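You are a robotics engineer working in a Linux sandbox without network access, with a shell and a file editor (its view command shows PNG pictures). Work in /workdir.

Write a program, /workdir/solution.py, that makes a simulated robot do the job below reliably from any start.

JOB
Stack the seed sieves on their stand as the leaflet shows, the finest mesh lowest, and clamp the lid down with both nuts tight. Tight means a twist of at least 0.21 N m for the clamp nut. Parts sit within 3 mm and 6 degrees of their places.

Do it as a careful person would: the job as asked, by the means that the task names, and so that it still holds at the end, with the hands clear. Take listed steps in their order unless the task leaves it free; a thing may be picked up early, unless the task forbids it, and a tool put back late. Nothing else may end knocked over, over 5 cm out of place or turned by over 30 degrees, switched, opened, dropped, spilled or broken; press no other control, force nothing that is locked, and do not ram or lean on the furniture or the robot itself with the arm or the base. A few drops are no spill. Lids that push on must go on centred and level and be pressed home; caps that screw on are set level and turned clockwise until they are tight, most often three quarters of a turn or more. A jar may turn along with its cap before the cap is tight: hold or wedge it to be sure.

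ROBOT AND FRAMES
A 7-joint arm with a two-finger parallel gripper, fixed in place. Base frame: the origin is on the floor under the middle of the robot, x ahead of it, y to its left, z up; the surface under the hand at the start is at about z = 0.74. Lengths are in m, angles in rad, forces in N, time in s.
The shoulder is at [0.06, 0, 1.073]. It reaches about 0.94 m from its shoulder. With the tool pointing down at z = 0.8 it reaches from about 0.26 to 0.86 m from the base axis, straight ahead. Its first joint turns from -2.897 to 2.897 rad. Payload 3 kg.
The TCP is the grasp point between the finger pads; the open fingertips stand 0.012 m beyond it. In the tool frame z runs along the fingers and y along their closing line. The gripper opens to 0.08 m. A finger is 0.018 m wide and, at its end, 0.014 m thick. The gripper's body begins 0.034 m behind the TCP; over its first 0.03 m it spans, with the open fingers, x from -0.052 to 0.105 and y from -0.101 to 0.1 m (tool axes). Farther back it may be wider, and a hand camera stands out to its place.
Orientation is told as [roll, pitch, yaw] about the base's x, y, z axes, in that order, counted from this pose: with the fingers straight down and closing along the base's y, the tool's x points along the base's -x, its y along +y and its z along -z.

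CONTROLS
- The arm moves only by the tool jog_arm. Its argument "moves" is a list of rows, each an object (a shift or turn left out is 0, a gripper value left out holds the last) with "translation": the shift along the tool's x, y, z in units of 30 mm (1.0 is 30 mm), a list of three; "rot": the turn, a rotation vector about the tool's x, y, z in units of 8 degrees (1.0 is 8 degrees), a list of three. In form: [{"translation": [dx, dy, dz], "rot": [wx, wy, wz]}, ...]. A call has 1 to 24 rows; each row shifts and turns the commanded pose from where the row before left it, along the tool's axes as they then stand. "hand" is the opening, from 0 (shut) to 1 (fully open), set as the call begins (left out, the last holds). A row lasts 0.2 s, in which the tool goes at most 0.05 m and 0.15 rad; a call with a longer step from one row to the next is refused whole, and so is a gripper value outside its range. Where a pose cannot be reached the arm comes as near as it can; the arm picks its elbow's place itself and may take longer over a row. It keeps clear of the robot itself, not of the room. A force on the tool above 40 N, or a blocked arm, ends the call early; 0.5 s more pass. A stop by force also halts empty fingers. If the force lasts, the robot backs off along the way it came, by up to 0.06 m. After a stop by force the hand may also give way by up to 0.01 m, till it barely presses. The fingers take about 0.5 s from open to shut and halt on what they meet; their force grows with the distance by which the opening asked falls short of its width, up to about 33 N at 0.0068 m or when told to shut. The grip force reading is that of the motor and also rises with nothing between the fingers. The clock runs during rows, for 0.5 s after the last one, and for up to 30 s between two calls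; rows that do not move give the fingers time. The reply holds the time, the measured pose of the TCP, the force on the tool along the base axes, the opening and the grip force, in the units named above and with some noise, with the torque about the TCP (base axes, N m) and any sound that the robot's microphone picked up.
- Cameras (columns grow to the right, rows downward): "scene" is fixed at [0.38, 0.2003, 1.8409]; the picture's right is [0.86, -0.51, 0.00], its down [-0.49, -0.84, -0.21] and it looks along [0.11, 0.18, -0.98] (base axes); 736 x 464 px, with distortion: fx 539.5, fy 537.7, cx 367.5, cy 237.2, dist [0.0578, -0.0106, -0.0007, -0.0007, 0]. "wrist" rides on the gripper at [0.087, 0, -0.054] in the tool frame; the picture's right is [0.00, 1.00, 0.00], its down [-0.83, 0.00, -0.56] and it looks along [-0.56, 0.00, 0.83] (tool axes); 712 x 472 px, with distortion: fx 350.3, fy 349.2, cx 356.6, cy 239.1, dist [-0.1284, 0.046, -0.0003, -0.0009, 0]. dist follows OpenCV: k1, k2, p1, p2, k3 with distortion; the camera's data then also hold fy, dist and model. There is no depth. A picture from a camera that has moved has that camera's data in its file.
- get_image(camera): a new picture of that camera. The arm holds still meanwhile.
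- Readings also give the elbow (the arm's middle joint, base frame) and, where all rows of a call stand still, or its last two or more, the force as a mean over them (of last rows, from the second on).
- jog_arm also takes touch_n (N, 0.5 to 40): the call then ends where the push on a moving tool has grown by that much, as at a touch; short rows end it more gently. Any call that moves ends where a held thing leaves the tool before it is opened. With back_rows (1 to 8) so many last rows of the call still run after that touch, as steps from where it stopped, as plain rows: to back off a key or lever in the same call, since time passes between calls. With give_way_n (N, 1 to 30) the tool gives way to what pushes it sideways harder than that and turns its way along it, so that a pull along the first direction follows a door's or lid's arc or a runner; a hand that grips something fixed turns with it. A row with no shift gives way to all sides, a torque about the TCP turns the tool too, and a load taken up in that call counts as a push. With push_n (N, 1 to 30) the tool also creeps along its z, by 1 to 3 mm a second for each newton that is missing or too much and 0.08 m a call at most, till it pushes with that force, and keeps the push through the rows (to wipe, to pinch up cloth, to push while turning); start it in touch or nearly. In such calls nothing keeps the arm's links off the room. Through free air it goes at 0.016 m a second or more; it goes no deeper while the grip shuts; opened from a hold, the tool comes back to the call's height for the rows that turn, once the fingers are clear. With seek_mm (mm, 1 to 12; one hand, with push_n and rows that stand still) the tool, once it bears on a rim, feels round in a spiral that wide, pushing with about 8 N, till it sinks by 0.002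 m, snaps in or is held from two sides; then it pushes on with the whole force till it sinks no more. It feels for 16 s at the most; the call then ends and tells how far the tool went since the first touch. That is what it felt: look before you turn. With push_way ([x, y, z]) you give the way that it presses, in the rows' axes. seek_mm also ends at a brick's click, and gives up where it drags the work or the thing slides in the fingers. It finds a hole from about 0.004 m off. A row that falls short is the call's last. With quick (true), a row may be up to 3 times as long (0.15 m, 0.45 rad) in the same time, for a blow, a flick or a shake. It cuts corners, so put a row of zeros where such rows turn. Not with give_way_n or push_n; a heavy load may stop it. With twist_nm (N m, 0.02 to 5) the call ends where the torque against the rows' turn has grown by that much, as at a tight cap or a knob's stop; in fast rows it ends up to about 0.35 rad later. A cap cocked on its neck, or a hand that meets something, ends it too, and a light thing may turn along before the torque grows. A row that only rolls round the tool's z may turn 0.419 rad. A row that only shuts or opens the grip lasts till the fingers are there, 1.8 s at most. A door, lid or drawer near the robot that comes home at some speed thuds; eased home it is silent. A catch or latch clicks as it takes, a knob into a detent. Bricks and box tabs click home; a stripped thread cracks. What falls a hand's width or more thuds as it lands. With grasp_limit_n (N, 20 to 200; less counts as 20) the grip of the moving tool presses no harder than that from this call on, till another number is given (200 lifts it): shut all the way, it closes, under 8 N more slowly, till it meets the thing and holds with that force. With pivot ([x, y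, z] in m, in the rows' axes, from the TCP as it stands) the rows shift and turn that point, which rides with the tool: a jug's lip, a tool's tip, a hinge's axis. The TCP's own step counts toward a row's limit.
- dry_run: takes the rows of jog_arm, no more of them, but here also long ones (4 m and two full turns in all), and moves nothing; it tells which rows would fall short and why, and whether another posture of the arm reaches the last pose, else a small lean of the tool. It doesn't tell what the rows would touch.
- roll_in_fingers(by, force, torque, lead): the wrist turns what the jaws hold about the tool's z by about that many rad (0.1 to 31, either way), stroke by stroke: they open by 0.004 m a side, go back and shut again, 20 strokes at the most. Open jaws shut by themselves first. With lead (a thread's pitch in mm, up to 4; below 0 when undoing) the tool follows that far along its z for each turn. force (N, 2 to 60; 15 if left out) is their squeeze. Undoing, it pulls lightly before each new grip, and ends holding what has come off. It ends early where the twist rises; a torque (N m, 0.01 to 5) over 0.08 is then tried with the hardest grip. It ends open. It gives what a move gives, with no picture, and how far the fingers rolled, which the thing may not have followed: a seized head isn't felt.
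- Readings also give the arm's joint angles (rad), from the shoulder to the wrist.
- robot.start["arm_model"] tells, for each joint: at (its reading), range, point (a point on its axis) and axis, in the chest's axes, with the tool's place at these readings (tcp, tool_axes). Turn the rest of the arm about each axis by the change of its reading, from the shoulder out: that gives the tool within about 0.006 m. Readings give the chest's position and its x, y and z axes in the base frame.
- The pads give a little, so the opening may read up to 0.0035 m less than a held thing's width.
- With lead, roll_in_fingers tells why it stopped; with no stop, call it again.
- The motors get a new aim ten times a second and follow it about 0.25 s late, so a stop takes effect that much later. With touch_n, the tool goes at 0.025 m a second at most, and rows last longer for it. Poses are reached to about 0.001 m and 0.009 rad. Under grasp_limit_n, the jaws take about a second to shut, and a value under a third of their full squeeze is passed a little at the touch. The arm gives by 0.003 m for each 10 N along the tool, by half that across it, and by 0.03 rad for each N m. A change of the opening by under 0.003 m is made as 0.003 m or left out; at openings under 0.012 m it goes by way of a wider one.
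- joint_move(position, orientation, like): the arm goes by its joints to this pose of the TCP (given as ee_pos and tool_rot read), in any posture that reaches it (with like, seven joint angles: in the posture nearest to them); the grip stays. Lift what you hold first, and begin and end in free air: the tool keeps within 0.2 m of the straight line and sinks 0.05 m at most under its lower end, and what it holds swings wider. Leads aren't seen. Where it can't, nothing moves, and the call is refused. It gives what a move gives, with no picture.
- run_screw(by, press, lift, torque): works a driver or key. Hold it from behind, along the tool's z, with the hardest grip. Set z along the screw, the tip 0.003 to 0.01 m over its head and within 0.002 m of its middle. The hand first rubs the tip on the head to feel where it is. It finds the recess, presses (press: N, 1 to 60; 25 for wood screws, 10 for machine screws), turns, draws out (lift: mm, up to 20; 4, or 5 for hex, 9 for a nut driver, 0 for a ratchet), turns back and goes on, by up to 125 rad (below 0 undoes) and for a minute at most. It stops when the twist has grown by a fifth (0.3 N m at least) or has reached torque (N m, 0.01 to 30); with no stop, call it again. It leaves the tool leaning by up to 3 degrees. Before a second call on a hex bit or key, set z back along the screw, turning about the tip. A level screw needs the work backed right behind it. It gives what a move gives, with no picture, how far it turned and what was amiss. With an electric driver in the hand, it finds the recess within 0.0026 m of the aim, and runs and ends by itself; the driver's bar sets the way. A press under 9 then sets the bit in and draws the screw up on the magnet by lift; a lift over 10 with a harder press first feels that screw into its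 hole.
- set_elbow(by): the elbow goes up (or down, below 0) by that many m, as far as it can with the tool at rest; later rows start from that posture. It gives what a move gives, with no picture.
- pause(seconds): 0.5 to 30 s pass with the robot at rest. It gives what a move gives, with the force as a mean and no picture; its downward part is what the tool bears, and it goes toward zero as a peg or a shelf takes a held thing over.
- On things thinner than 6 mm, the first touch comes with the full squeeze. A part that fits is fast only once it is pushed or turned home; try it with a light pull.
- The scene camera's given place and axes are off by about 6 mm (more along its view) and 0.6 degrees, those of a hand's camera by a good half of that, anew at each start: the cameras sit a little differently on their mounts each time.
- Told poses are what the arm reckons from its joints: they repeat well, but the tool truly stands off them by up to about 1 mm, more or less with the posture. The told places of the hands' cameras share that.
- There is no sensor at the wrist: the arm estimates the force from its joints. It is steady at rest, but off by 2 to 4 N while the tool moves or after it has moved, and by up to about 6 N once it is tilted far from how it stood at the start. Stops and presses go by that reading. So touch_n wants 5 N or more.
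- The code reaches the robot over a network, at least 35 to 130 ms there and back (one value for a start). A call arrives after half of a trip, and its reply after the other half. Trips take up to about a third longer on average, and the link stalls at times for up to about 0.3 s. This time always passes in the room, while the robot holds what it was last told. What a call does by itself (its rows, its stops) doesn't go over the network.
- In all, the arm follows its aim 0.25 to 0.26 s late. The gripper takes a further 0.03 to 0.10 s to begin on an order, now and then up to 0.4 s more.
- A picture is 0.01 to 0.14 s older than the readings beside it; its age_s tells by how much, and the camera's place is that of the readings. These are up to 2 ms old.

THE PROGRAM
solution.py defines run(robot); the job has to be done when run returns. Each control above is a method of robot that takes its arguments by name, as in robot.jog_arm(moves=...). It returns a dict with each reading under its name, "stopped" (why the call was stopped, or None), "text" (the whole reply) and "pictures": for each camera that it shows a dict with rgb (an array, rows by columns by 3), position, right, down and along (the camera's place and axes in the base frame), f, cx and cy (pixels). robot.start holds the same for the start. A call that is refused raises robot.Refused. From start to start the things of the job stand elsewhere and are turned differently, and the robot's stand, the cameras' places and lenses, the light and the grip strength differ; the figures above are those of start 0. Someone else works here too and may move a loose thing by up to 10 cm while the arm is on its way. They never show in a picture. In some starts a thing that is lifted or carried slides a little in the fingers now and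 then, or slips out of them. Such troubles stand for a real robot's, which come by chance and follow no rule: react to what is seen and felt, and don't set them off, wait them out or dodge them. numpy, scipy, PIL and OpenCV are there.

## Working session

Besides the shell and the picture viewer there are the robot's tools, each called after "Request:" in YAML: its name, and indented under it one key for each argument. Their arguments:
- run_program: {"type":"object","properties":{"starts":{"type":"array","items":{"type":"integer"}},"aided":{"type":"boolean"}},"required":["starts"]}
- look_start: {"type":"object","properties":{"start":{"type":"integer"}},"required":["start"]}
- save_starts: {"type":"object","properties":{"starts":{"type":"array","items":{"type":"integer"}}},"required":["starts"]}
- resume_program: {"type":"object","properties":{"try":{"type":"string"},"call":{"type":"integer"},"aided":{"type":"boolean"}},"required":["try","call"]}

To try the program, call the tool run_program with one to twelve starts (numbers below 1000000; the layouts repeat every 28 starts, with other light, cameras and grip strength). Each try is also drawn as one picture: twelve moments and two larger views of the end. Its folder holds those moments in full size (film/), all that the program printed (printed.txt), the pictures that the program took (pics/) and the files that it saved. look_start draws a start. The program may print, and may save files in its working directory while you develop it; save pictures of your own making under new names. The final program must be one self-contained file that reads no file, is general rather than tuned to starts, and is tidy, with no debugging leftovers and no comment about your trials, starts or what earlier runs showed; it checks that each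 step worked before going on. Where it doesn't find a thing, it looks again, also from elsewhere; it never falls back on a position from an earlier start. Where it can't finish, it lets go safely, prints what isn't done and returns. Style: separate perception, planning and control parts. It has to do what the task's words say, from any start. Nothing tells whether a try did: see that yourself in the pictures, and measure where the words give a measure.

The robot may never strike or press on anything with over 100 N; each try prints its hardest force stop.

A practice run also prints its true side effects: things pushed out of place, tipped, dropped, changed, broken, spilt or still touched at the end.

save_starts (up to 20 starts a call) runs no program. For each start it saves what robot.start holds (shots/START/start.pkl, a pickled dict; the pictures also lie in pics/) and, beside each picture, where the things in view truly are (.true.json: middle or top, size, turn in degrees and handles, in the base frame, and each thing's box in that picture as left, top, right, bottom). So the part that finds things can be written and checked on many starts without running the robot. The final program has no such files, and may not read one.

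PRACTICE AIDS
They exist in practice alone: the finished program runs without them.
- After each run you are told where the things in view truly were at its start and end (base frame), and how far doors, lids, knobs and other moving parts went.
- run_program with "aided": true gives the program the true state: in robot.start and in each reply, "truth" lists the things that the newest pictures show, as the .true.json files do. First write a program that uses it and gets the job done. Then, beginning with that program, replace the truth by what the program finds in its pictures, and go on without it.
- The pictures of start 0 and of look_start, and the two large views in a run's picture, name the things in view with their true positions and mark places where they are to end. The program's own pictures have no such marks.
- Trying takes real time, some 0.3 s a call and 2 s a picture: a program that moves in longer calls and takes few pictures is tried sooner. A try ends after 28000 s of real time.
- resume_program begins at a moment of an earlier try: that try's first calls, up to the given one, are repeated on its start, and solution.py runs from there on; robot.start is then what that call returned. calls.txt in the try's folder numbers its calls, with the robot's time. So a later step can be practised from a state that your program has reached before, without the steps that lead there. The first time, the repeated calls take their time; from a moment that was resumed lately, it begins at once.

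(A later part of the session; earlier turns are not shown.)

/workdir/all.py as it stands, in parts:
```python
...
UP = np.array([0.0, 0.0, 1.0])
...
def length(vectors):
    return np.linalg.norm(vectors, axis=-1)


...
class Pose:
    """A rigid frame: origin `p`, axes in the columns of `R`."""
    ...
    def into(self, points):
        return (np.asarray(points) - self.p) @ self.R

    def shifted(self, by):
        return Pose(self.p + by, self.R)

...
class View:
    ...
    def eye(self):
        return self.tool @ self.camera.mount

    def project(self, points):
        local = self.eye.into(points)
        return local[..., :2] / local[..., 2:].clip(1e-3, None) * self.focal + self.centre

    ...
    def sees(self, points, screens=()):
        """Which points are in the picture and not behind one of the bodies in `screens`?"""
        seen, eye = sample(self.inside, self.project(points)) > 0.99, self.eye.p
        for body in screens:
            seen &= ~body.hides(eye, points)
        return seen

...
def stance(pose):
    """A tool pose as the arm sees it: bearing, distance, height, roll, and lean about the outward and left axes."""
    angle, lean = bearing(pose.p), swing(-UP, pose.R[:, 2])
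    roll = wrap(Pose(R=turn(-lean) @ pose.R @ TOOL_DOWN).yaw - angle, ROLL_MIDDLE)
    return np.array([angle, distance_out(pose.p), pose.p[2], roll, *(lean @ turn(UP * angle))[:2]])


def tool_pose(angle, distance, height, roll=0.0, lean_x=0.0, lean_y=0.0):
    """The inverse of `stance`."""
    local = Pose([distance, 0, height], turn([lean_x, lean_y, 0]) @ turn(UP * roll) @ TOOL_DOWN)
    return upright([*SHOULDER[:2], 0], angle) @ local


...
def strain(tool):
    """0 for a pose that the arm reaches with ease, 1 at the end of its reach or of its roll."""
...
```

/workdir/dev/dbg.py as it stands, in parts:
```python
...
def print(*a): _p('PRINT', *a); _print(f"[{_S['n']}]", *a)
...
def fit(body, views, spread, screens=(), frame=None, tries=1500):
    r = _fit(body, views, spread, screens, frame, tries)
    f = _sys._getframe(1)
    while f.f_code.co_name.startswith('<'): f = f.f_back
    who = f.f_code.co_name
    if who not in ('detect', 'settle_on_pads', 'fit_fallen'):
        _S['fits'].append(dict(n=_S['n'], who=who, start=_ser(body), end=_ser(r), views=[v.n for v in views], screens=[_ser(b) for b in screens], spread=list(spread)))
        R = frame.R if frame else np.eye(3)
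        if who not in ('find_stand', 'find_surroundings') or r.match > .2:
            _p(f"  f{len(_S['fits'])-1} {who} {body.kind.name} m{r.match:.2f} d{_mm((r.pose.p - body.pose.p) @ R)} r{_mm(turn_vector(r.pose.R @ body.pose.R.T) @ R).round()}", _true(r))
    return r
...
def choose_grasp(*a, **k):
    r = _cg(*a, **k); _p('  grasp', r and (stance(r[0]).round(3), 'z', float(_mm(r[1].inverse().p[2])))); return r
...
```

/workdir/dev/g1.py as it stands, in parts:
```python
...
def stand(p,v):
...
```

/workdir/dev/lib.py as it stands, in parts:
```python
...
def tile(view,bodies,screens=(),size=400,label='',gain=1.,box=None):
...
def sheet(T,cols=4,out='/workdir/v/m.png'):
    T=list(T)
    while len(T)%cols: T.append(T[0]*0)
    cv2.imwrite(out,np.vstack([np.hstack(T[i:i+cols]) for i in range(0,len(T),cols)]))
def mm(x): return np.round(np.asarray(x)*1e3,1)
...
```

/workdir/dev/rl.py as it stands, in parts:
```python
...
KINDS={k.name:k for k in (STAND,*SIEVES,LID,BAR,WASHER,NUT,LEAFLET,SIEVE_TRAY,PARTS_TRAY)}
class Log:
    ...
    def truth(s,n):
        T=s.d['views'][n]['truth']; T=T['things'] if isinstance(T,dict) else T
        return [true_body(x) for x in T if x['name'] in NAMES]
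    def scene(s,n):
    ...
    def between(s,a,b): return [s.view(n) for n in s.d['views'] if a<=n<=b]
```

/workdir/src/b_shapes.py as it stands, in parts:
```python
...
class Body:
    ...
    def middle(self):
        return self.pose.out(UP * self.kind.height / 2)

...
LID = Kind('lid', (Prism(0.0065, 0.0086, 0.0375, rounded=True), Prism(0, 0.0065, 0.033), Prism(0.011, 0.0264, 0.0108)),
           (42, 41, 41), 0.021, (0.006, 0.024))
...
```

```bash
cd /workdir/dev; cat > t15.py <<'E'
from rl import *
import sys
T=[]
for spec in sys.argv[1:]:
    run,name,a,b=spec.split(':'); L=Log(run); kind=[k for n,k in KINDS.items() if name in n][0]; V=L.between(int(a),int(b))
    before=[t for v in L.between(0,int(a)-8) for t in L.truth(v.n) if t.kind is kind]
    C=[(v,t) for v in V[:4] for t in L.truth(v.n) if t.kind is kind]
    C.sort(key=lambda c:-min(length(c[1].middle-o.middle) for o in before)); t=C[0][1]
    print(spec,mm(t.middle),'tilt',t.tilt,'stand frame',mm(L.scene(int(b)).stand.pose.into(t.middle)).round())
    W=sorted([v for v in V if v.sees(t.middle[None],v.hand)[0]],key=lambda v:length(v.eye.p-t.middle)+length(v.project(t.middle)-v.centre)/2000)
    v=W[0]; c=v.project(t.middle); r=350*max(.07,1.8*kind.radius)/length(v.eye.p-t.middle)
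    T.append(tile(v,[],size=330,box=[c-r,c+r],label=f'{spec} v{v.n}',gain=1.3))
sheet(T,min(3,len(T)))
E
python3 t15.py 024_35:washer:27:67 024_35:nut:87:125 024_35:bar:179:219 024_35:lid:239:359 024_39:bar:351:390 024_39:lid:470:519; awk -F'[][ ]' '$2>=87 && $2<=160' ../runs/024_start35/log.txt | grep -v "find_stand\|find_parts" | cut -c1-170
```

```text
024_35:washer:27:67 [ 553. -181.  749.] tilt 163 stand frame [321. -42.  10.]
024_35:nut:87:125 [ 199. -468.   13.] tilt 90 stand frame [ 552. -435. -727.]
024_35:bar:179:219 [464. 113. 745.] tilt 0 stand frame [ 17. -88.   5.]
024_35:lid:239:359 [486. -11. 753.] tilt 180 stand frame [143. -84.  13.]
024_39:bar:351:390 [560.  40. 753.] tilt 4 stand frame [119. -21.  13.]
024_39:lid:470:519 [303.  140.  753.2] tilt 0 stand frame [  -8. -266.   13.]
[87 207s] jog_arm [ 495.1  139.2 1004.4] w 0.0 F [-0.3, -0.9, 2.2] heard: thud
[90 211s] RESCAN
[101 227s] FETCH nut
[101 227s] COMB nut
[106 250s]   f34 clearest_first nut m0.20 d[ 6.8 -2.  -1.1] r[ 63. -68.  -0.] ERR [-260.4  387.8   29.2] tilt 28|0
[106 250s]   f35 clearest_first nut m0.22 d[ 4.5 -2.4  1.6] r[-127. -122.   -0.] ERR [-263.1  388.7   31.6] tilt 31|0
[106 250s]   f36 clearest_first nut m0.20 d[-0.2  3.9 -1.7] r[ 28. -87.   0.] ERR [-267.6  393.9   28.5] tilt 31|0
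[106 250s]   f37 clearest_first nut m0.17 d[ 2.1 -2.7  0.2] r[-83. 107.  -0.] ERR [-264.   388.1   30.5] tilt 28|0
[106 250s]   f38 clearest_first nut m0.18 d[ 3.8 -3.  -0.3] r[-36.  20.   0.] ERR [-262.8  387.5   30.1] tilt 17|0
[106 250s]   f39 clearest_first nut m0.22 d[ 5.1 -1.9 -1.3] r[24. 99.  0.] ERR [-260.9  388.2   29.3] tilt 6|0
[106 250s]   f40 clearest_first nut m0.19 d[ 5.  -2.8 -4.9] r[-174.   37.    0.] ERR [-261.6  388.8   25.8] tilt 9|0
[106 250s]   f41 clearest_first nut m0.20 d[-5.2  5.6  0.6] r[ -4. -12.   0.] ERR [-272.   395.9   31.1] tilt 26|0
[106 250s]   f42 clearest_first nut m0.17 d[ 3.8 -3.1 -0.6] r[-90. -53.   0.] ERR [-263.3  387.7   29.6] tilt 28|0
[106 250s]   f43 clearest_first nut m0.19 d[ 7.6 -1.6 -5. ] r[131. -70.   0.] ERR [-259.7  387.7   25.6] tilt 6|0
[106 250s]   f44 clearest_first nut m0.19 d[ 6.3 -2.3 -5.1] r[-30. -21.   0.] ERR [-260.7  388.2   25.4] tilt 2|0
[106 250s]   f45 clearest_first nut m0.19 d[ 6.5 -3.7 -5.6] r[-213.   -1.   -0.] ERR [-260.3  388.1   25.1] tilt 1|0
[106 250s]   f46 clearest_first nut m0.22 d[ 4.8 -0.6 -5.9] r[-139.    2.    0.] ERR [-262.   390.7   24.9] tilt 15|0
[106 250s]   f47 clearest_first nut m0.21 d[ -2.2 -12.8  -2.3] r[-93. -68.   0.] ERR [-269.5  378.    28. ] tilt 29|0
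[106 250s]   f48 clearest_first nut m0.18 d[ 3.6 -2.8  0.2] r[-36. -79.  -0.] ERR [-263.7  387.7   30.8] tilt 15|0
[106 250s]   f49 clearest_first nut m0.23 d[ 6.3 -2.1 -3.8] r[55. 30.  0.] ERR [-260.2  387.7   26.7] tilt 14|0
[106 250s]   f50 clearest_first nut m0.21 d[ 6.2 -2.3 -4.3] r[-26.  42.   0.] ERR [-260.3  388.1   26.2] tilt 17|0
[106 250s]   f51 clearest_first nut m0.12 d[-0.  -4.8  5.2] r[-28. -65.   0.] ERR [-267.3  385.7   35.9] tilt 23|0
[106 250s]   f52 clearest_first nut m0.14 d[ 1.8 -2.2  8.5] r[-143.  284.   -0.] ERR [-263.2  388.9   37.6] tilt 44|0
[106 250s]   f53 clearest_first nut m0.36 d[ 1.4 -5.9  6.4] r[-76. 246.   0.] ERR [-263.8  384.8   35.9] tilt 37|0
[106 250s]   f54 clearest_first nut m0.21 d[-2.1 -4.5  5.8] r[-90. 182.   0.] ERR [-267.7  386.3   35.8] tilt 34|0
[106 250s]     fit_fallen nut 0.36 [540.2 222.8 782.9] ERR [-263.8  384.8   35.9] tilt 37|0
[106 250s]   f55 clearest_first nut m0.10 d[3.9 7.9 3.2] r[-157.   17.    0.] ERR [-241.8  216.2    3.4] tilt 30|0
[106 250s]   f56 clearest_first nut m0.19 d[-2.9  5.1 -4.2] r[138. 148.   0.] ERR [-247.7  211.3   -3.4] tilt 16|0
[106 250s]   f57 clearest_first nut m0.34 d[-0.   6.8 -4.9] r[234. 154.   0.] ERR [-244.8  212.5   -4.6] tilt 28|0
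[106 250s]   f58 clearest_first nut m0.08 d[1.1 9.2 3.2] r[-5. 49.  0.] ERR [-244.3  216.5    3.8] tilt 25|0
[106 250s]   f59 clearest_first nut m0.08 d[3.4 6.4 2.4] r[-192.   24.    0.] ERR [-242.2  215.     2.5] tilt 25|0
[106 250s]   f60 clearest_first nut m0.26 d[-3.6  1.8  2.6] r[237. 277.   0.] ERR [-247.3  207.3    3. ] tilt 14|0
[106 250s]   f61 clearest_first nut m0.34 d[-2.1  2.7 -2.8] r[ 30. 158.  -0.] ERR [-246.8  209.7   -2.2] tilt 13|0
[106 250s]   f62 clearest_first nut m0.76 d[-1.5  0.9 -2.5] r[152. 362.   0.] ERR [-244.8  207.2   -2.5] tilt 32|0
[106 250s]   f63 clearest_first nut m0.07 d[2.3 8.3 3.1] r[ -39. -110.   -0.] ERR [-244.3  215.8    3.4] tilt 26|0
[106 250s]   f64 clearest_first nut m0.20 d[-2.  -0.6 -1.2] r[182. 190.  -0.] ERR [-246.4  205.3   -0.7] tilt 11|0
[106 250s]   f65 clearest_first nut m0.26 d[-2.7  0.4  2.1] r[220. 128.   0.] ERR [-247.5  206.     2.4] tilt 15|0
[106 250s]   f66 clearest_first nut m0.74 d[-4.2  1.6 -1.8] r[351. 135.  -0.] ERR [-249.1  206.4   -2.3] tilt 32|0
[106 250s]   f67 clearest_first nut m0.75 d[ 0.4  0.7 -2.5] r[149. 143.  -0.] ERR [-244.4  207.    -2.6] tilt 32|0
[106 250s]   f68 clearest_first nut m0.37 d[ -0.9   7.7 -15.3] r[ 43. -74.   0.] ERR [-247.2  214.6  -14.6] tilt 22|0
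[106 250s]   f69 clearest_first nut m0.19 d[-2.9  1.4  0.3] r[186.  16.  -0.] ERR [-248.6  207.3    0.9] tilt 12|0
[106 250s]   f70 clearest_first nut m0.30 d[-2.2  3.3  3.8] r[235. -68.   0.] ERR [-248.5  208.9    4.2] tilt 15|0
[106 250s]   f71 clearest_first nut m0.75 d[-3.   1.9 -1.7] r[356. -79.   0.] ERR [-249.3  206.7   -2.1] tilt 32|0
[106 250s]   f72 clearest_first nut m0.76 d[ 1.5  0.9 -2.5] r[154. -75.   0.] ERR [-244.8  207.2   -2.4] tilt 32|0
[106 250s]   f73 clearest_first nut m0.32 d[-1.6 -7.9  0.5] r[442. -52.  -0.] ERR [-247.8  196.3    1.1] tilt 24|0
[106 250s]   f74 clearest_first nut m0.53 d[-7.   0.2  6.4] r[ 408. -113.    0.] ERR [-253.5  204.7    6.6] tilt 28|0
[106 250s]   f75 clearest_first nut m0.57 d[-8.6 -9.6  3.1] r[ 199. -100.    0.] ERR [-255.   196.4    3.5] tilt 28|0
[106 250s]     fit_fallen nut 0.76 [559.2  45.2 744.5] ERR [-244.8  207.2   -2.5] tilt 32|0
[106 250s]   f76 clearest_first nut m0.10 d[4.7 7.8 2.4] r[-90.  57.  -0.] ERR [-254.2  229.2   12.9] tilt 26|0
[106 250s]   f77 clearest_first nut m0.25 d[ 2.2  7.6 -1.1] r[296. 312.  -0.] ERR [-254.8  226.3    9.6] tilt 17|0
[106 250s]   f78 clearest_first nut m0.32 d[ 5.7 -1.2  3.2] r[195. 245.  -0.] ERR [-251.9  218.2   13.8] tilt 24|0
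[106 250s]   f79 clearest_first nut m0.09 d[4.6 7.8 1.4] r[69. 14.  0.] ERR [-254.6  228.1   12.1] tilt 22|0
[106 250s]   f80 clearest_first nut m0.08 d[3.3 7.1 2.3] r[-132.   70.    0.] ERR [-255.5  228.8   12.7] tilt 20|0
[106 250s]   f81 clearest_first nut m0.29 d[-1.8  4.3 -2.1] r[241. 176.   0.] ERR [-259.8  223.3    8.3] tilt 14|0
[106 250s]   f82 clearest_first nut m0.64 d[-4.3  3.9  2.6] r[344. 343.   0.] ERR [-261.2  222.3   12.3] tilt 32|0
[106 250s]   f83 clearest_first nut m0.64 d[-3.6  2.2  1.9] r[145. 353.   0.] ERR [-260.6  222.    12. ] tilt 32|0
[106 250s]   f84 clearest_first nut m0.07 d[6.3 5.7 0.2] r[ 38. -70.  -0.] ERR [-253.4  226.2   10.8] tilt 21|0
[106 250s]   f85 clearest_first nut m0.19 d[ 1.4 -0.9 -2. ] r[216.  50.  -0.] ERR [-257.5  218.2    8.6] tilt 3|0
[106 250s]   f86 clearest_first nut m0.47 d[-5.4  5.9  9.1] r[425. 209.   0.] ERR [-263.2  223.5   18.8] tilt 27|0
[106 250s]   f87 clearest_first nut m0.51 d[ 1.5 -0.5  5.8] r[366.  66.  -0.] ERR [-257.3  217.8   15.3] tilt 33|0
[106 250s]   f88 clearest_first nut m0.67 d[-2.2 -4.2 -4.8] r[150. 145.   0.] ERR [-260.5  215.5    5.1] tilt 33|0
[106 250s]   f89 clearest_first nut m0.05 d[ 6.6  4.9 -0.3] r[  16. -173.    0.] ERR [-253.9  225.5   10.4] tilt 22|0
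[106 250s]   f90 clearest_first nut m0.19 d[ 1.3 -2.1 -2.2] r[215.  45.   0.] ERR [-257.7  217.1    8.4] tilt 14|0
[106 250s]   f91 clearest_first nut m0.55 d[-12.   -3.3   6.6] r[374. 124.   0.] ERR [-270.4  214.8   16.3] tilt 28|0
[106 250s]   f92 clearest_first nut m0.64 d[-0.2  3.4  2.1] r[347. -83.   0.] ERR [-260.1  221.8   11.8] tilt 32|0
[106 250s]   f93 clearest_first nut m0.68 d[-0.8 -4.3 -5. ] r[155. -74.  -0.] ERR [-260.6  215.5    5.1] tilt 33|0
[106 250s]   f94 clearest_first nut m0.19 d[ 2.8 -2.2 -2.7] r[ 216. -152.   -0.] ERR [-257.6  217.     8.3] tilt 14|0
[106 250s]   f95 clearest_first nut m0.56 d[-11.3   0.5   8. ] r[395. -92.  -0.] ERR [-271.2  218.5   18.2] tilt 28|0
[106 250s]   f96 clearest_first nut m0.54 d[-4.4 -3.6  4.6] r[ 204. -110.    0.] ERR [-264.5  215.7   15. ] tilt 28|0
[106 250s]     fit_fallen nut 0.68 [543.4  53.5 752.1] ERR [-260.6  215.5    5.1] tilt 33|0
[106 250s]   f97 clearest_first nut m0.24 d[-0.7  4.8  5.1] r[-107.  187.    0.] ERR [-284.2  137.8   40.9] tilt 21|0
[106 250s]   f98 clearest_first nut m0.22 d[ 4.6  0.3 -2.6] r[ 45. 184.   0.] ERR [-278.9  132.2   33.3] tilt 13|0
[106 250s]   f99 clearest_first nut m0.22 d[ 4.5  0.2 -2.1] r[-133.  161.   -0.] ERR [-279.2  133.4   33.9] tilt 14|0
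[106 250s]   f100 clearest_first nut m0.24 d[1.  5.3 4.7] r[92.  0. -0.] ERR [-283.7  136.9   40.4] tilt 21|0
[106 250s]   f101 clearest_first nut m0.24 d[-0.1  5.5  5.8] r[-102.   14.   -0.] ERR [-284.8  138.5   41.1] tilt 20|0
[106 250s]   f102 clearest_first nut m0.21 d[ 4.2  1.7 -1.3] r[28. 22.  0.] ERR [-280.4  133.8   34.2] tilt 10|0
[106 250s]   f103 clearest_first nut m0.46 d[-2.2  7.7  6.9] r[157. 330.  -0.] ERR [-284.7  138.8   42.2] tilt 22|0
[106 250s]   f104 clearest_first nut m0.45 d[-2.2  6.4  6.5] r[-41. 336.   0.] ERR [-284.7  138.9   42.2] tilt 22|0
[106 250s]   f105 clearest_first nut m0.21 d[1.9 4.5 4.4] r[  74. -136.   -0.] ERR [-283.9  136.2   40. ] tilt 20|0
[106 250s]   f106 clearest_first nut m0.28 d[ 3.1 -4.   8.3] r[144.  31.  -0.] ERR [-281.5  127.1   43.9] tilt 4|0
[106 250s]   f107 clearest_first nut m0.46 d[-0.4  8.3  6.8] r[352. 125.   0.] ERR [-284.2  138.    41.8] tilt 21|0
[106 250s]   f108 clearest_first nut m0.48 d[-1.7  8.8  7.6] r[151. 128.  -0.] ERR [-285.5  140.    42.7] tilt 21|0
[106 250s]   f109 clearest_first nut m0.47 d[-1.2  6.9  6.9] r[-46. 129.  -0.] ERR [-285.1  139.4   42.4] tilt 22|0
[106 250s]   f110 clearest_first nut m0.18 d[1.8 3.4 1.9] r[ 105. -127.    0.] ERR [-283.9  134.9   37.8] tilt 17|0
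[106 250s]   f111 clearest_first nut m0.19 d[ 1.2  2.7 -0.7] r[ 70. -10.   0.] ERR [-283.6  134.4   34.9] tilt 13|0
[106 250s]   f112 clearest_first nut m0.46 d[-0.1 10.2  7.5] r[356. -79.   0.] ERR [-285.5  139.9   42.6] tilt 21|0
[106 250s]   f113 clearest_first nut m0.47 d[-0.   8.3  7.2] r[156. -80.  -0.] ERR [-285.4  139.5   42.5] tilt 21|0
[106 250s]   f114 clearest_first nut m0.39 d[-3.4 11.7  8.2] r[-21.  -9.  -0.] ERR [-288.3  144.    43.8] tilt 24|0
[106 250s]   f115 clearest_first nut m0.30 d[-5.5  1.2 -5.8] r[314. 175.  -0.] ERR [-289.2  131.4   29.2] tilt 33|0
[106 250s]   f116 clearest_first nut m0.38 d[ 1.7 -0.2  3.9] r[ 267. -111.   -0.] ERR [-283.9  130.2   39.4] tilt 22|0
[106 250s]   f117 clearest_first nut m0.45 d[1.5 8.4 6.8] r[ 164. -282.    0.] ERR [-285.3  139.5   42.5] tilt 22|0
[106 250s]     fit_fallen nut 0.48 [518.5 -22.  789.7] ERR [-285.5  140.    42.7] tilt 21|0
[106 250s]   grasp (array([-0.053,  0.46 ,  0.797,  0.512,  0.345,  0.145]), 'z', 15.0)
[113 267s]   f118 track_part nut m0.22 d[-5.9  1.   0.4] r[142.  14.  -0.] ERR [-291.3  140.1   42.7] tilt 29|0
[113 267s]   f119 clearest_first nut m0.20 d[-4.8  6.3 -7.8] r[-85. -43.  -0.] ERR [-290.6  146.9   34.9] tilt 18|0
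[113 267s]   f120 clearest_first nut m0.18 d[-4.8  3.  -6.9] r[-19.  28.  -0.] ERR [-290.1  143.1   35.9] tilt 23|0
[113 267s]   f121 clearest_first nut m0.25 d[-7.8 -3.7  5.9] r[  9. 100.  -0.] ERR [-292.7  136.2   48.7] tilt 33|0
[113 267s]   f122 clearest_first nut m0.15 d[-7.2 -1.2  5.6] r[113.  18.  -0.] ERR [-292.6  137.9   48.3] tilt 5|0
[113 267s]   f123 clearest_first nut m0.20 d[-3.6  5.7 -6.7] r[ -72. -220.    0.] ERR [-290.8  146.3   35.7] tilt 17|0
[113 267s]   f124 clearest_first nut m0.18 d[-5.7 -4.6  5.8] r[  22. -155.   -0.] ERR [-292.3  135.2   48.3] tilt 25|0
[113 267s]   f125 clearest_first nut m0.24 d[-4.2  5.1 -7.4] r[  16. -102.    0.] ERR [-290.4  145.    35.2] tilt 34|0
[113 267s]   f126 clearest_first nut m0.25 d[-6.5 -4.2  5.2] r[-142. -105.   -0.] ERR [-292.7  136.7   48.5] tilt 36|0
[113 267s]   f127 clearest_first nut m0.19 d[-8.9  1.9 -2.2] r[ -71. -109.    0.] ERR [-295.2  142.4   40.5] tilt 7|0
[113 267s]   f128 clearest_first nut m0.16 d[-8.9  0.1 -3.5] r[46. -2. -0.] ERR [-294.4  139.8   39.1] tilt 13|0
[113 267s]   f129 clearest_first nut m0.22 d[-6.2  0.4  1.2] r[136.  24.  -0.] ERR [-291.6  139.5   43.5] tilt 29|0
[113 267s]   f130 clearest_first nut m0.22 d[-6.2 -0.8  0.6] r[-52.  25.   0.] ERR [-291.6  139.5   43.5] tilt 30|0
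[113 267s]   f131 clearest_first nut m0.22 d[-6.1 -1.7 -0.4] r[-238.   17.    0.] ERR [-291.5  139.7   43.4] tilt 31|0
[113 267s]   f132 clearest_first nut m0.15 d[-11.   -4.5   2.7] r[ 85. -92.  -0.] ERR [-297.2  134.9   45.5] tilt 13|0
[113 267s]   f133 clearest_first nut m0.17 d[-11.1  -4.3   2.9] r[ 72. -62.   0.] ERR [-297.1  135.2   45.6] tilt 20|0
[113 267s]   f134 clearest_first nut m0.21 d[-5.3  0.2  1.3] r[ 133. -147.   -0.] ERR [-291.8  139.3   43.8] tilt 30|0
[113 267s]   f135 clearest_first nut m0.21 d[-5.4 -1.2  0.8] r[ -54. -141.    0.] ERR [-291.8  139.2   44. ] tilt 30|0
[113 267s]   f136 clearest_first nut m0.21 d[-5.3 -1.9 -0.3] r[-239. -148.    0.] ERR [-291.6  139.5   43.7] tilt 31|0
[113 267s]   f137 clearest_first nut m0.14 d[-9.2 -2.8 -1.5] r[ 19. -90.  -0.] ERR [-295.3  137.1   41.5] tilt 26|0
[113 267s]   f138 clearest_first nut m0.19 d[-6.7 -2.8  4.4] r[ 50. -94.  -0.] ERR [-292.8  136.9   47.2] tilt 34|0
[113 267s]   f139 clearest_first nut m0.19 d[-6.6 -3.4  3.2] r[-137.  -91.    0.] ERR [-292.6  137.4   46.7] tilt 34|0
[113 267s]     fit_fallen nut 0.25 [511.3 -25.8 795.7] ERR [-292.7  136.2   48.7] tilt 33|0
[113 267s]     match_in 0.22
[113 267s] TROUBLE the nut is no longer where it was
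[116 274s] RESCAN
[127 290s] FETCH nut
[127 290s] COMB nut
[131 310s]   grasp (array([-0.344,  0.521,  0.761,  3.329, -0.037, -0.161]), 'z', 21.0)
[135 320s]   f144 track_part nut m0.34 d[-0.2 -2.3  1.7] r[242. 560.  -0.] ERR [-254.7  -17.9    0. ] tilt 54|0
[135 320s]   f145 clearest_first nut m0.31 d[ 7.4 -5.1 -8.7] r[-67.  41.   0.] ERR [-250.1  -18.8   -8. ] tilt 15|0
[135 320s]   f146 clearest_first nut m0.00 d[ -1.3  -4.4 -23.6] r[ 12. -64.   0.] ERR [-259.6  -18.7  -22.7] tilt 6|0
[135 320s]   f147 clearest_first nut m0.00 d[  3.8  -3.7 -14.6] r[96. -1.  0.] ERR [-254.1  -18.5  -13.9] tilt 17|0
[135 320s]   f148 clearest_first nut m0.43 d[ 7.9 -9.3 -7.7] r[ -97. -205.   -0.] ERR [-251.3  -22.8   -7. ] tilt 28|0
[135 320s]   f149 clearest_first nut m0.29 d[ 7.  -5.5 -6.3] r[22.  0. -0.] ERR [-250.8  -19.9   -5.3] tilt 14|0
[135 320s]   f150 clearest_first nut m0.43 d[ 4.5 -6.5 -8.9] r[-89.  17.  -0.] ERR [-253.2  -20.    -8.1] tilt 11|0
[135 320s]   f151 clearest_first nut m0.07 d[  1.8  -4.9 -13.8] r[-93.  12.   0.] ERR [-255.9  -18.4  -12.9] tilt 11|0
[135 320s]   f152 clearest_first nut m0.67 d[  6.4  -3.7 -11.5] r[ 46. -75.  -0.] ERR [-252.   -18.1  -10.7] tilt 25|0
[135 320s]   f153 clearest_first nut m0.31 d[ 9.3 -6.2 -7.9] r[  -9. -162.   -0.] ERR [-249.5  -20.3   -6.7] tilt 26|0
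[135 320s]   f154 clearest_first nut m0.23 d[-1.  -7.4 -6.7] r[-75. 311.  -0.] ERR [-256.9  -21.1   -7. ] tilt 41|0
[135 320s]   f155 clearest_first nut m0.32 d[ 1.9 -7.3 -8.2] r[-156.   85.    0.] ERR [-255.4  -20.3   -7.6] tilt 27|0
[135 320s]   f156 clearest_first nut m0.23 d[ 0.5 -1.4 -7.9] r[185. 169.  -0.] ERR [-256.2  -16.7   -7.9] tilt 37|0
[135 320s]   f157 clearest_first nut m0.12 d[-0.1 -2.4 -9.9] r[ -3. 148.   0.] ERR [-257.   -16.5   -9.4] tilt 36|0
[135 320s]   f158 clearest_first nut m0.43 d[ 2.7 -7.9 -3.9] r[-22.  80.  -0.] ERR [-254.7  -22.    -3.4] tilt 44|0
[135 320s]   f159 clearest_first nut m0.40 d[ 1.6 -6.5 -4.6] r[-14. 115.   0.] ERR [-255.5  -20.6   -4.2] tilt 40|0
[135 320s]   f160 clearest_first nut m0.37 d[ 2.3 -5.3 -4.3] r[-34.  78.   0.] ERR [-255.   -19.2   -3.7] tilt 36|0
[135 320s]   f161 clearest_first nut m0.44 d[ 2.1 -4.2 -5.2] r[-5. 57. -0.] ERR [-255.4  -18.3   -4.5] tilt 37|0
[135 320s]   f162 clearest_first nut m0.34 d[ 0.7 -2.4 -6.2] r[ 15. 117.  -0.] ERR [-256.4  -16.6   -5.8] tilt 45|0
[135 320s]   f163 clearest_first nut m0.36 d[ 3.8 -5.8 -3.1] r[ 20. -12.   0.] ERR [-254.1  -20.1   -2.1] tilt 44|0
[135 320s]   f164 clearest_first nut m0.31 d[ 4.  -4.8 -3.2] r[-35. -39.   0.] ERR [-254.   -18.8   -2.1] tilt 41|0
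[135 320s]   f165 clearest_first nut m0.18 d[ -1.1  -5.3 -10.2] r[-126.   18.    0.] ERR [-258.8  -18.8   -9.3] tilt 44|0
[135 320s]     fit_fallen nut 0.67 [ 552.  -180.1  736.3] ERR [-252.   -18.1  -10.7] tilt 25|0
[135 320s]     match_in 0.67
[135 320s] TROUBLE the nut is no longer where it was
[138 326s] RESCAN
[150 348s] FETCH nut
[150 348s] COMB nut
[153 366s]   f170 clearest_first nut m0.76 d[ -6.9 -15.5  13. ] r[-287.  346.    0.] ERR [-274.4  193.3   13.4] tilt 27|0
[153 366s]   f171 clearest_first nut m0.23 d[-3.1 -1.9  0.6] r[-39. 169.  -0.] ERR [-271.7  205.2    1.5] tilt 13|0
[153 366s]   f172 clearest_first nut m0.20 d[ 6.3 -0.6 -0.1] r[-264.  110.    0.] ERR [-262.8  208.     0.8] tilt 17|0
[153 366s]   f173 clearest_first nut m0.75 d[ -7.2 -15.3  12.7] r[-130.  129.    0.] ERR [-276.2  192.3   12.9] tilt 31|0
[153 366s]   f174 clearest_first nut m0.73 d[ -6.5 -15.1  13.1] r[-275.  132.    0.] ERR [-275.4  193.6   13.1] tilt 27|0
[153 366s]   f175 clearest_first nut m0.74 d[ -2.  -17.9  14.3] r[-475.  135.   -0.] ERR [-270.9  192.3   14.2] tilt 27|0
[153 366s]   f176 clearest_first nut m0.21 d[ 4.   1.5 -1.2] r[-226.   15.   -0.] ERR [-265.7  209.9   -0.5] tilt 11|0
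[153 366s]   f177 clearest_first nut m0.18 d[ 0.3  2.6 -4. ] r[-108.  -25.    0.] ERR [-269.7  210.1   -3.3] tilt 21|0
[153 366s]   f178 clearest_first nut m0.75 d[  0.2 -18.3  15. ] r[-123.  -72.    0.] ERR [-270.1  189.3   15.1] tilt 30|0
[153 366s]   f179 clearest_first nut m0.72 d[  4.1 -14.9  13.8] r[-271.  -66.   -0.] ERR [-266.2  193.8   13.7] tilt 27|0
[153 366s]   f180 clearest_first nut m0.72 d[  1.3 -16.7  13.9] r[-470.  -66.    0.] ERR [-269.   193.5   13.6] tilt 27|0
[153 366s]   f181 clearest_first nut m0.27 d[ 0.8 -0.2 -3.1] r[-336.  -59.   -0.] ERR [-269.5  209.1   -2.5] tilt 8|0
[153 366s]   f182 clearest_first nut m0.18 d[ 1.1 -0.2 -2.6] r[-113. -146.    0.] ERR [-269.8  207.4   -1.9] tilt 18|0
[153 366s]   f183 clearest_first nut m0.74 d[ -0.  -14.7  13.5] r[ -76. -287.    0.] ERR [-271.8  192.6   13.9] tilt 27|0
[153 366s]   f184 clearest_first nut m0.71 d[  5.    6.  -11.4] r[-311. -298.    0.] ERR [-266.9  215.   -11.6] tilt 30|0
[153 366s]   f185 clearest_first nut m0.20 d[ 5.3 -0.2  0.5] r[ -27. -253.    0.] ERR [-266.4  206.8    1.1] tilt 3|0
[153 366s]   f186 clearest_first nut m0.21 d[ 5.  -0.4 -0.3] r[-220. -242.    0.] ERR [-266.6  208.     0.5] tilt 3|0
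[153 366s]   f187 clearest_first nut m0.19 d[ 0.4  2.1 -4.2] r[-108. -241.   -0.] ERR [-271.2  209.7   -3.3] tilt 17|0
[153 366s]   f188 clearest_first nut m0.58 d[ 6.5 -3.5 -7.4] r[-366. -451.   -0.] ERR [-266.3  205.8   -7.2] tilt 32|0
[153 366s]   f189 clearest_first nut m0.15 d[ 8.1  2.8 -1.6] r[-113. -191.    0.] ERR [-263.1  210.4   -0.7] tilt 14|0
[153 366s]   f190 clearest_first nut m0.13 d[-3.7  2.2 -4.3] r[ -25. -104.    0.] ERR [-274.3  209.1   -3.5] tilt 20|0
[153 366s]     fit_fallen nut 0.76 [529.6  31.3 760.4] ERR [-274.4  193.3   13.4] tilt 27|0
[153 366s]   f191 clearest_first nut m0.20 d[-2.6  4.6 -3.8] r[133. -42.   0.] ERR [-239.7  119.    21.7] tilt 26|0
[153 366s]   f192 clearest_first nut m0.23 d[-4.3  2.5  7.5] r[131. -62.  -0.] ERR [-241.6  116.9   32.8] tilt 27|0
[153 366s]   f193 clearest_first nut m0.27 d[-3.   4.8  5.6] r[  99. -124.   -0.] ERR [-240.6  119.4   30.5] tilt 35|0
[153 366s]   f194 clearest_first nut m0.43 d[-13.7   5.9  13.4] r[-147.   62.   -0.] ERR [-250.1  122.2   38.5] tilt 32|0
[153 366s]   f195 clearest_first nut m0.21 d[-4.9  2.3 -7.5] r[ 25. 241.  -0.] ERR [-239.9  117.4   18.2] tilt 10|0
[153 366s]   f196 clearest_first nut m0.24 d[0.9 4.6 8. ] r[-41. 106.  -0.] ERR [-235.1  120.2   33.6] tilt 6|0
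[153 366s]   f197 clearest_first nut m0.27 d[-1.8  6.4  4.9] r[ 120. -270.    0.] ERR [-240.4  120.9   29.5] tilt 33|0
[153 366s]   f198 clearest_first nut m0.26 d[ 0.7 12.6  0.5] r[-27.  18.  -0.] ERR [-236.   128.1   26.1] tilt 24|0
[153 366s]   f199 clearest_first nut m0.48 d[ 3.3  4.9 14.2] r[-141. -122.    0.] ERR [-234.4  121.1   39.1] tilt 32|0
[153 366s]   f200 clearest_first nut m0.23 d[-7.7 -9.6 -3.4] r[-38. 102.   0.] ERR [-243.8  106.    22. ] tilt 15|0
[153 366s]   f201 clearest_first nut m0.24 d[3.3 7.8 6.1] r[  3. -60.   0.] ERR [-233.9  123.1   31.6] tilt 3|0
[153 366s]   f202 clearest_first nut m0.24 d[-2.6 -3.3  0.1] r[-34.  88.  -0.] ERR [-238.8  112.2   25.6] tilt 11|0
[153 366s]   f203 clearest_first nut m0.26 d[ 1.9 12.8  0.6] r[ -17. -161.    0.] ERR [-236.1  128.2   26. ] tilt 24|0
[153 366s]   f204 clearest_first nut m0.34 d[ -9.8 -13.5   0.5] r[-46. -30.  -0.] ERR [-246.8  102.1   25.9] tilt 27|0
[153 366s]   f205 clearest_first nut m0.30 d[ -9.4 -11.3  -1.1] r[-213.  -24.    0.] ERR [-246.4  105.5   23.9] tilt 26|0
[153 366s]   f206 clearest_first nut m0.24 d[-2.9 -3.1  0.9] r[164. -48.  -0.] ERR [-240.1  111.    26.4] tilt 13|0
[153 366s]   f207 clearest_first nut m0.23 d[-3.   0.2 -1.7] r[ 9. 32. -0.] ERR [-239.6  115.4   23.7] tilt 18|0
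[153 366s]   f208 clearest_first nut m0.24 d[-2.1 -1.5 -1.9] r[-184.  -16.    0.] ERR [-239.   115.1   24. ] tilt 16|0
[153 366s]   f209 clearest_first nut m0.27 d[-11.3   2.4  -6.5] r[-162.   82.    0.] ERR [-247.6  118.7   18.5] tilt 34|0
[153 366s]   f210 clearest_first nut m0.23 d[-2.3  0.7 -1.4] r[ 208. -147.    0.] ERR [-240.2  114.6   24.3] tilt 19|0
[153 366s]   f211 clearest_first nut m0.23 d[-1.7  1.7 -2.9] r[  26. -138.   -0.] ERR [-239.4  116.8   22.9] tilt 20|0
[153 366s]     fit_fallen nut 0.48 [569.6 -40.9 786.1] ERR [-234.4  121.1   39.1] tilt 32|0
[153 366s]   f212 clearest_first nut m0.36 d[ 2.   3.2 -1.6] r[162. 360.  -0.] ERR [-239.7   30.3   24.6] tilt 3|0
[153 366s]   f213 clearest_first nut m0.36 d[ 2.1  2.3 -1.9] r[-30. 367.  -0.] ERR [-239.5   30.8   24.2] tilt 3|0
[153 366s]   f214 clearest_first nut m0.36 d[ 2.2  1.  -2.1] r[-220.  364.    0.] ERR [-239.4   30.9   24.1] tilt 2|0
[153 366s]   f215 clearest_first nut m0.41 d[-0.2  1.8  0.5] r[328. 333.   0.] ERR [-242.1   27.8   26.6] tilt 8|0
[153 366s]   f216 clearest_first nut m0.40 d[ 1.1  2.2 -0.5] r[146. 304.   0.] ERR [-241.    29.4   25.2] tilt 7|0
[153 366s]   f217 clearest_first nut m0.41 d[0.3 0.4 0.1] r[-42. 334.  -0.] ERR [-241.5   29.    25.6] tilt 8|0
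[153 366s]   f218 clearest_first nut m0.38 d[ 3.   1.  -1.7] r[-217.  223.   -0.] ERR [-239.7   31.    24. ] tilt 2|0
[153 366s]   f219 clearest_first nut m0.38 d[ 3.4  0.5 -2.8] r[-396.  227.   -0.] ERR [-239.2   31.7   23.5] tilt 2|0
[153 366s]   f220 clearest_first nut m0.41 d[0.6 1.2 1.2] r[329. 156.  -0.] ERR [-242.6   27.1   27.2] tilt 10|0
[153 366s]   f221 clearest_first nut m0.41 d[0.6 0.2 1.4] r[145. 159.  -0.] ERR [-242.5   27.4   27. ] tilt 10|0
[153 366s]   f222 clearest_first nut m0.41 d[ 0.8 -0.7  1.2] r[-43. 161.   0.] ERR [-242.3   27.9   26.6] tilt 10|0
[153 366s]   f223 clearest_first nut m0.41 d[ 1.9 -0.4 -0.3] r[-224.  150.    0.] ERR [-241.3   29.5   25.2] tilt 9|0
[153 366s]   f224 clearest_first nut m0.36 d[-0.2 -1.2  0.9] r[-273.  246.    0.] ERR [-242.8   29.    26.7] tilt 16|0
[153 366s]   f225 clearest_first nut m0.41 d[1.3 0.4 1.8] r[330. -26.   0.] ERR [-243.2   26.4   27.9] tilt 11|0
[153 366s]   f226 clearest_first nut m0.41 d[ 1.4 -0.5  1.9] r[142. -25.  -0.] ERR [-243.    26.7   27.6] tilt 11|0
[153 366s]   f227 clearest_first nut m0.41 d[ 2.2 -0.5  1. ] r[-40. -28.   0.] ERR [-242.3   28.1   26.5] tilt 10|0
[153 366s]   f228 clearest_first nut m0.40 d[ 2.7 -1.   0.1] r[-212.  -28.   -0.] ERR [-241.8   28.9   25.8] tilt 10|0
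[153 366s]   f229 clearest_first nut m0.35 d[1.2 0.7 0.3] r[-220.   83.    0.] ERR [-242.6   30.5   26.1] tilt 19|0
[153 366s]   f230 clearest_first nut m0.40 d[ 2.5 -0.9  1.9] r[ 146. -214.   -0.] ERR [-243.4   26.3   28. ] tilt 11|0
[153 366s]   f231 clearest_first nut m0.41 d[ 3.7 -0.5  0.4] r[ -42. -227.    0.] ERR [-242.2   28.1   26.4] tilt 10|0
[153 366s]   f232 clearest_first nut m0.34 d[ 1.7 -0.1  1.7] r[ -27. -116.    0.] ERR [-243.4   28.4   27.5] tilt 19|0
[153 366s]     fit_fallen nut 0.41 [ 561.9 -134.2  773.6] ERR [-242.1   27.8   26.6] tilt 8|0
[153 366s]   f233 clearest_first nut m0.31 d[1.5 0.3 8.3] r[ 10. 237.  -0.] ERR [-217.1  -91.4   34.3] tilt 14|0
[153 366s]   f234 clearest_first nut m0.35 d[1.8 3.8 3. ] r[  3. 454.   0.] ERR [-215.2  -87.9   29.1] tilt 3|0
[153 366s]   f235 clearest_first nut m0.22 d[ 4.9  0.2 -0.7] r[-49. 136.  -0.] ERR [-214.4  -91.2   25.2] tilt 17|0
[153 366s]   f236 clearest_first nut m0.37 d[2.1 4.6 4.5] r[306. 252.  -0.] ERR [-216.4  -89.3   30.7] tilt 6|0
[153 366s]   f237 clearest_first nut m0.37 d[2.4 3.3 4.7] r[111. 249.  -0.] ERR [-216.1  -89.2   30.4] tilt 6|0
[153 366s]   f238 clearest_first nut m0.37 d[2.3 4.  3.7] r[ 17. 313.   0.] ERR [-215.7  -87.9   29.3] tilt 7|0
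[153 366s]   f239 clearest_first nut m0.35 d[3.  2.9 3. ] r[-168.  293.    0.] ERR [-215.1  -87.5   28.8] tilt 6|0
[153 366s]   f240 clearest_first nut m0.21 d[ 4.  -1.3  1.8] r[-66.  30.   0.] ERR [-216.1  -92.6   27.5] tilt 21|0
[153 366s]   f241 clearest_first nut m0.42 d[0.  3.3 6.6] r[265. 194.   0.] ERR [-218.9  -90.3   32.5] tilt 13|0
[153 366s]   f242 clearest_first nut m0.43 d[0.  1.9 7.2] r[ 69. 184.  -0.] ERR [-218.9  -90.3   32.6] tilt 13|0
[153 366s]   f243 clearest_first nut m0.40 d[2.  3.4 4.5] r[ -6. 198.   0.] ERR [-216.8  -88.2   29.9] tilt 11|0
[153 366s]   f244 clearest_first nut m0.40 d[1.7 2.  4.8] r[-189.  198.    0.] ERR [-217.2  -88.3   30.3] tilt 11|0
[153 366s]   f245 clearest_first nut m0.35 d[4.4 2.7 2.6] r[-292.  119.   -0.] ERR [-215.   -86.9   28.6] tilt 9|0
[153 366s]   f246 clearest_first nut m0.42 d[0.7 2.5 7.4] r[233.  -2.   0.] ERR [-219.6  -90.8   33.4] tilt 15|0
[153 366s]   f247 clearest_first nut m0.42 d[1.1 1.7 7.3] r[61. -8.  0.] ERR [-219.2  -90.5   32.9] tilt 14|0
[153 366s]   f248 clearest_first nut m0.42 d[1.7 0.8 6.8] r[-114.   -8.   -0.] ERR [-218.7  -90.    32.2] tilt 13|0
[153 366s]   f249 clearest_first nut m0.39 d[2.7 2.7 4.8] r[-145.   24.   -0.] ERR [-217.4  -87.9   30.4] tilt 13|0
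[153 366s]   f250 clearest_first nut m0.39 d[3.1 1.9 3.8] r[-325.   33.   -0.] ERR [-216.9  -87.5   29.8] tilt 14|0
[153 366s]   f251 clearest_first nut m0.42 d[2.4 1.9 6.8] r[  71. -200.   -0.] ERR [-219.3  -90.3   32.9] tilt 14|0
[153 366s]   f252 clearest_first nut m0.39 d[3.9 3.2 4.9] r[   1. -182.    0.] ERR [-217.7  -88.5   30.8] tilt 12|0
[153 366s]   f253 clearest_first nut m0.39 d[3.9 3.1 4.5] r[-122. -162.    0.] ERR [-217.5  -87.7   30.5] tilt 14|0
[153 366s]     fit_fallen nut 0.43 [ 585.1 -252.3  779.6] ERR [-218.9  -90.3   32.6] tilt 13|0
[153 366s]   grasp (array([-0.073,  0.51 ,  0.793,  1.222, -0.268, -0.261]), 'z', 15.0)
[157 383s] jog_arm [554.1  35.3 916.9] w 79.9 F [-1.2, -0.6, 4.9] stopped in row 5: touch
[157 383s] TROUBLE the arm was stopped on its way (stopped in row 5: the force on the tool changed by as much as was asked; the commanded pose now lies on the row's line,
[160 388s] PRINT the left nut h24 FAIL@87-157 ['the  is no longer where it was', 'the  is no longer where it was', 'e, as far along as the tool got)']
[160 388s] FETCH clamp bar
[160 388s]   grasp (array([-0.321,  0.559,  0.765,  2.135,  0.   ,  0.   ]), 'z', 13.0)
```

View /workdir/v/m.png

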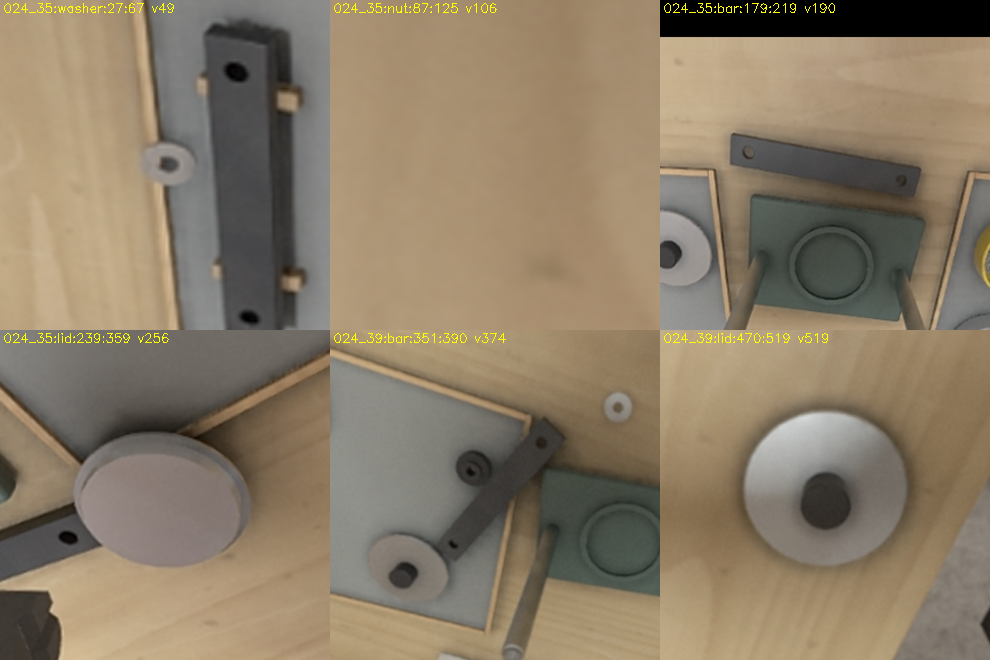

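```bash
cd /workdir/dev; sed -i "s/'settle_on_pads', 'fit_fallen')/'settle_on_pads', 'fit_fallen', 'clearest_first')/" dbg.py
cat > lg.sh <<'E'
#!/bin/bash
# lg.sh RUN FROM TO [width] [max lines]
awk -F'[][ ]' -v a=$2 -v b=$3 '$2>=a && $2<=b' /workdir/runs/${1/_/_start}/log.txt | grep -v "find_stand\|clearest_first\|find_parts" | cut -c1-${4:-150} | head -${5:-40}
E
chmod +x lg.sh; ./lg.sh 024_39 474 490 150 12; python3 - <<'E'
from rl import *
L=Log('024_39'); sc=L.scene(490); b=Body(LID,Pose([.303,.140,.74])); t,_=choose_grasp(b,sc)
print(stance(t).round(2),[round(float(strain(t.shifted(UP*h))),2) for h in (0,.05,.1,.14,.2,.3)])
for d in (.25,.3,.35,.4): print(d,[round(float(strain(tool_pose(.3,d,z))),2) for z in (.76,.82,.87,.92,1.0)],[round(float(strain(tool_pose(.3,d,z,0,0,.3))),2) for z in (.76,.82,.87,.92,1.0)])
E
```

```text
[484 972s] FETCH lid
[484 972s]   grasp (array([ 0.524,  0.279,  0.766,  1.396, -0.158,  0.042]), 'z', 26.0)
[488 989s]   f128 track_part lid m0.74 d[ 1.3  1.5 -0.4] r[23. -8.  0.] ERR [-0.3  0.7 -2.3] tilt 0|0
[488 989s]     match_in 0.74
[488 989s]   grasp (array([ 0.525,  0.281,  0.766,  1.397, -0.142,  0.023]), 'z', 26.0)
[488 989s] TROUBLE there is no free way for the arm
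[ 0.52  0.28  0.77  1.4  -0.15  0.03] [0.0, 1.22, 1.47, 1.38, 0.89, 0.0]
0.25 [1.66, 2.29, 2.45, 2.23, 1.24] [0.4, 0.78, 0.8, 0.55, 0.0]
0.3 [0.57, 1.08, 1.2, 1.03, 0.23] [0.0, 0.0, 0.0, 0.0, 0.0]
0.35 [0.0, 0.0, 0.0, 0.0, 0.0] [0.0, 0.0, 0.0, 0.0, 0.0]
0.4 [0.0, 0.0, 0.0, 0.0, 0.0] [0.0, 0.0, 0.0, 0.0, 0.0]
```

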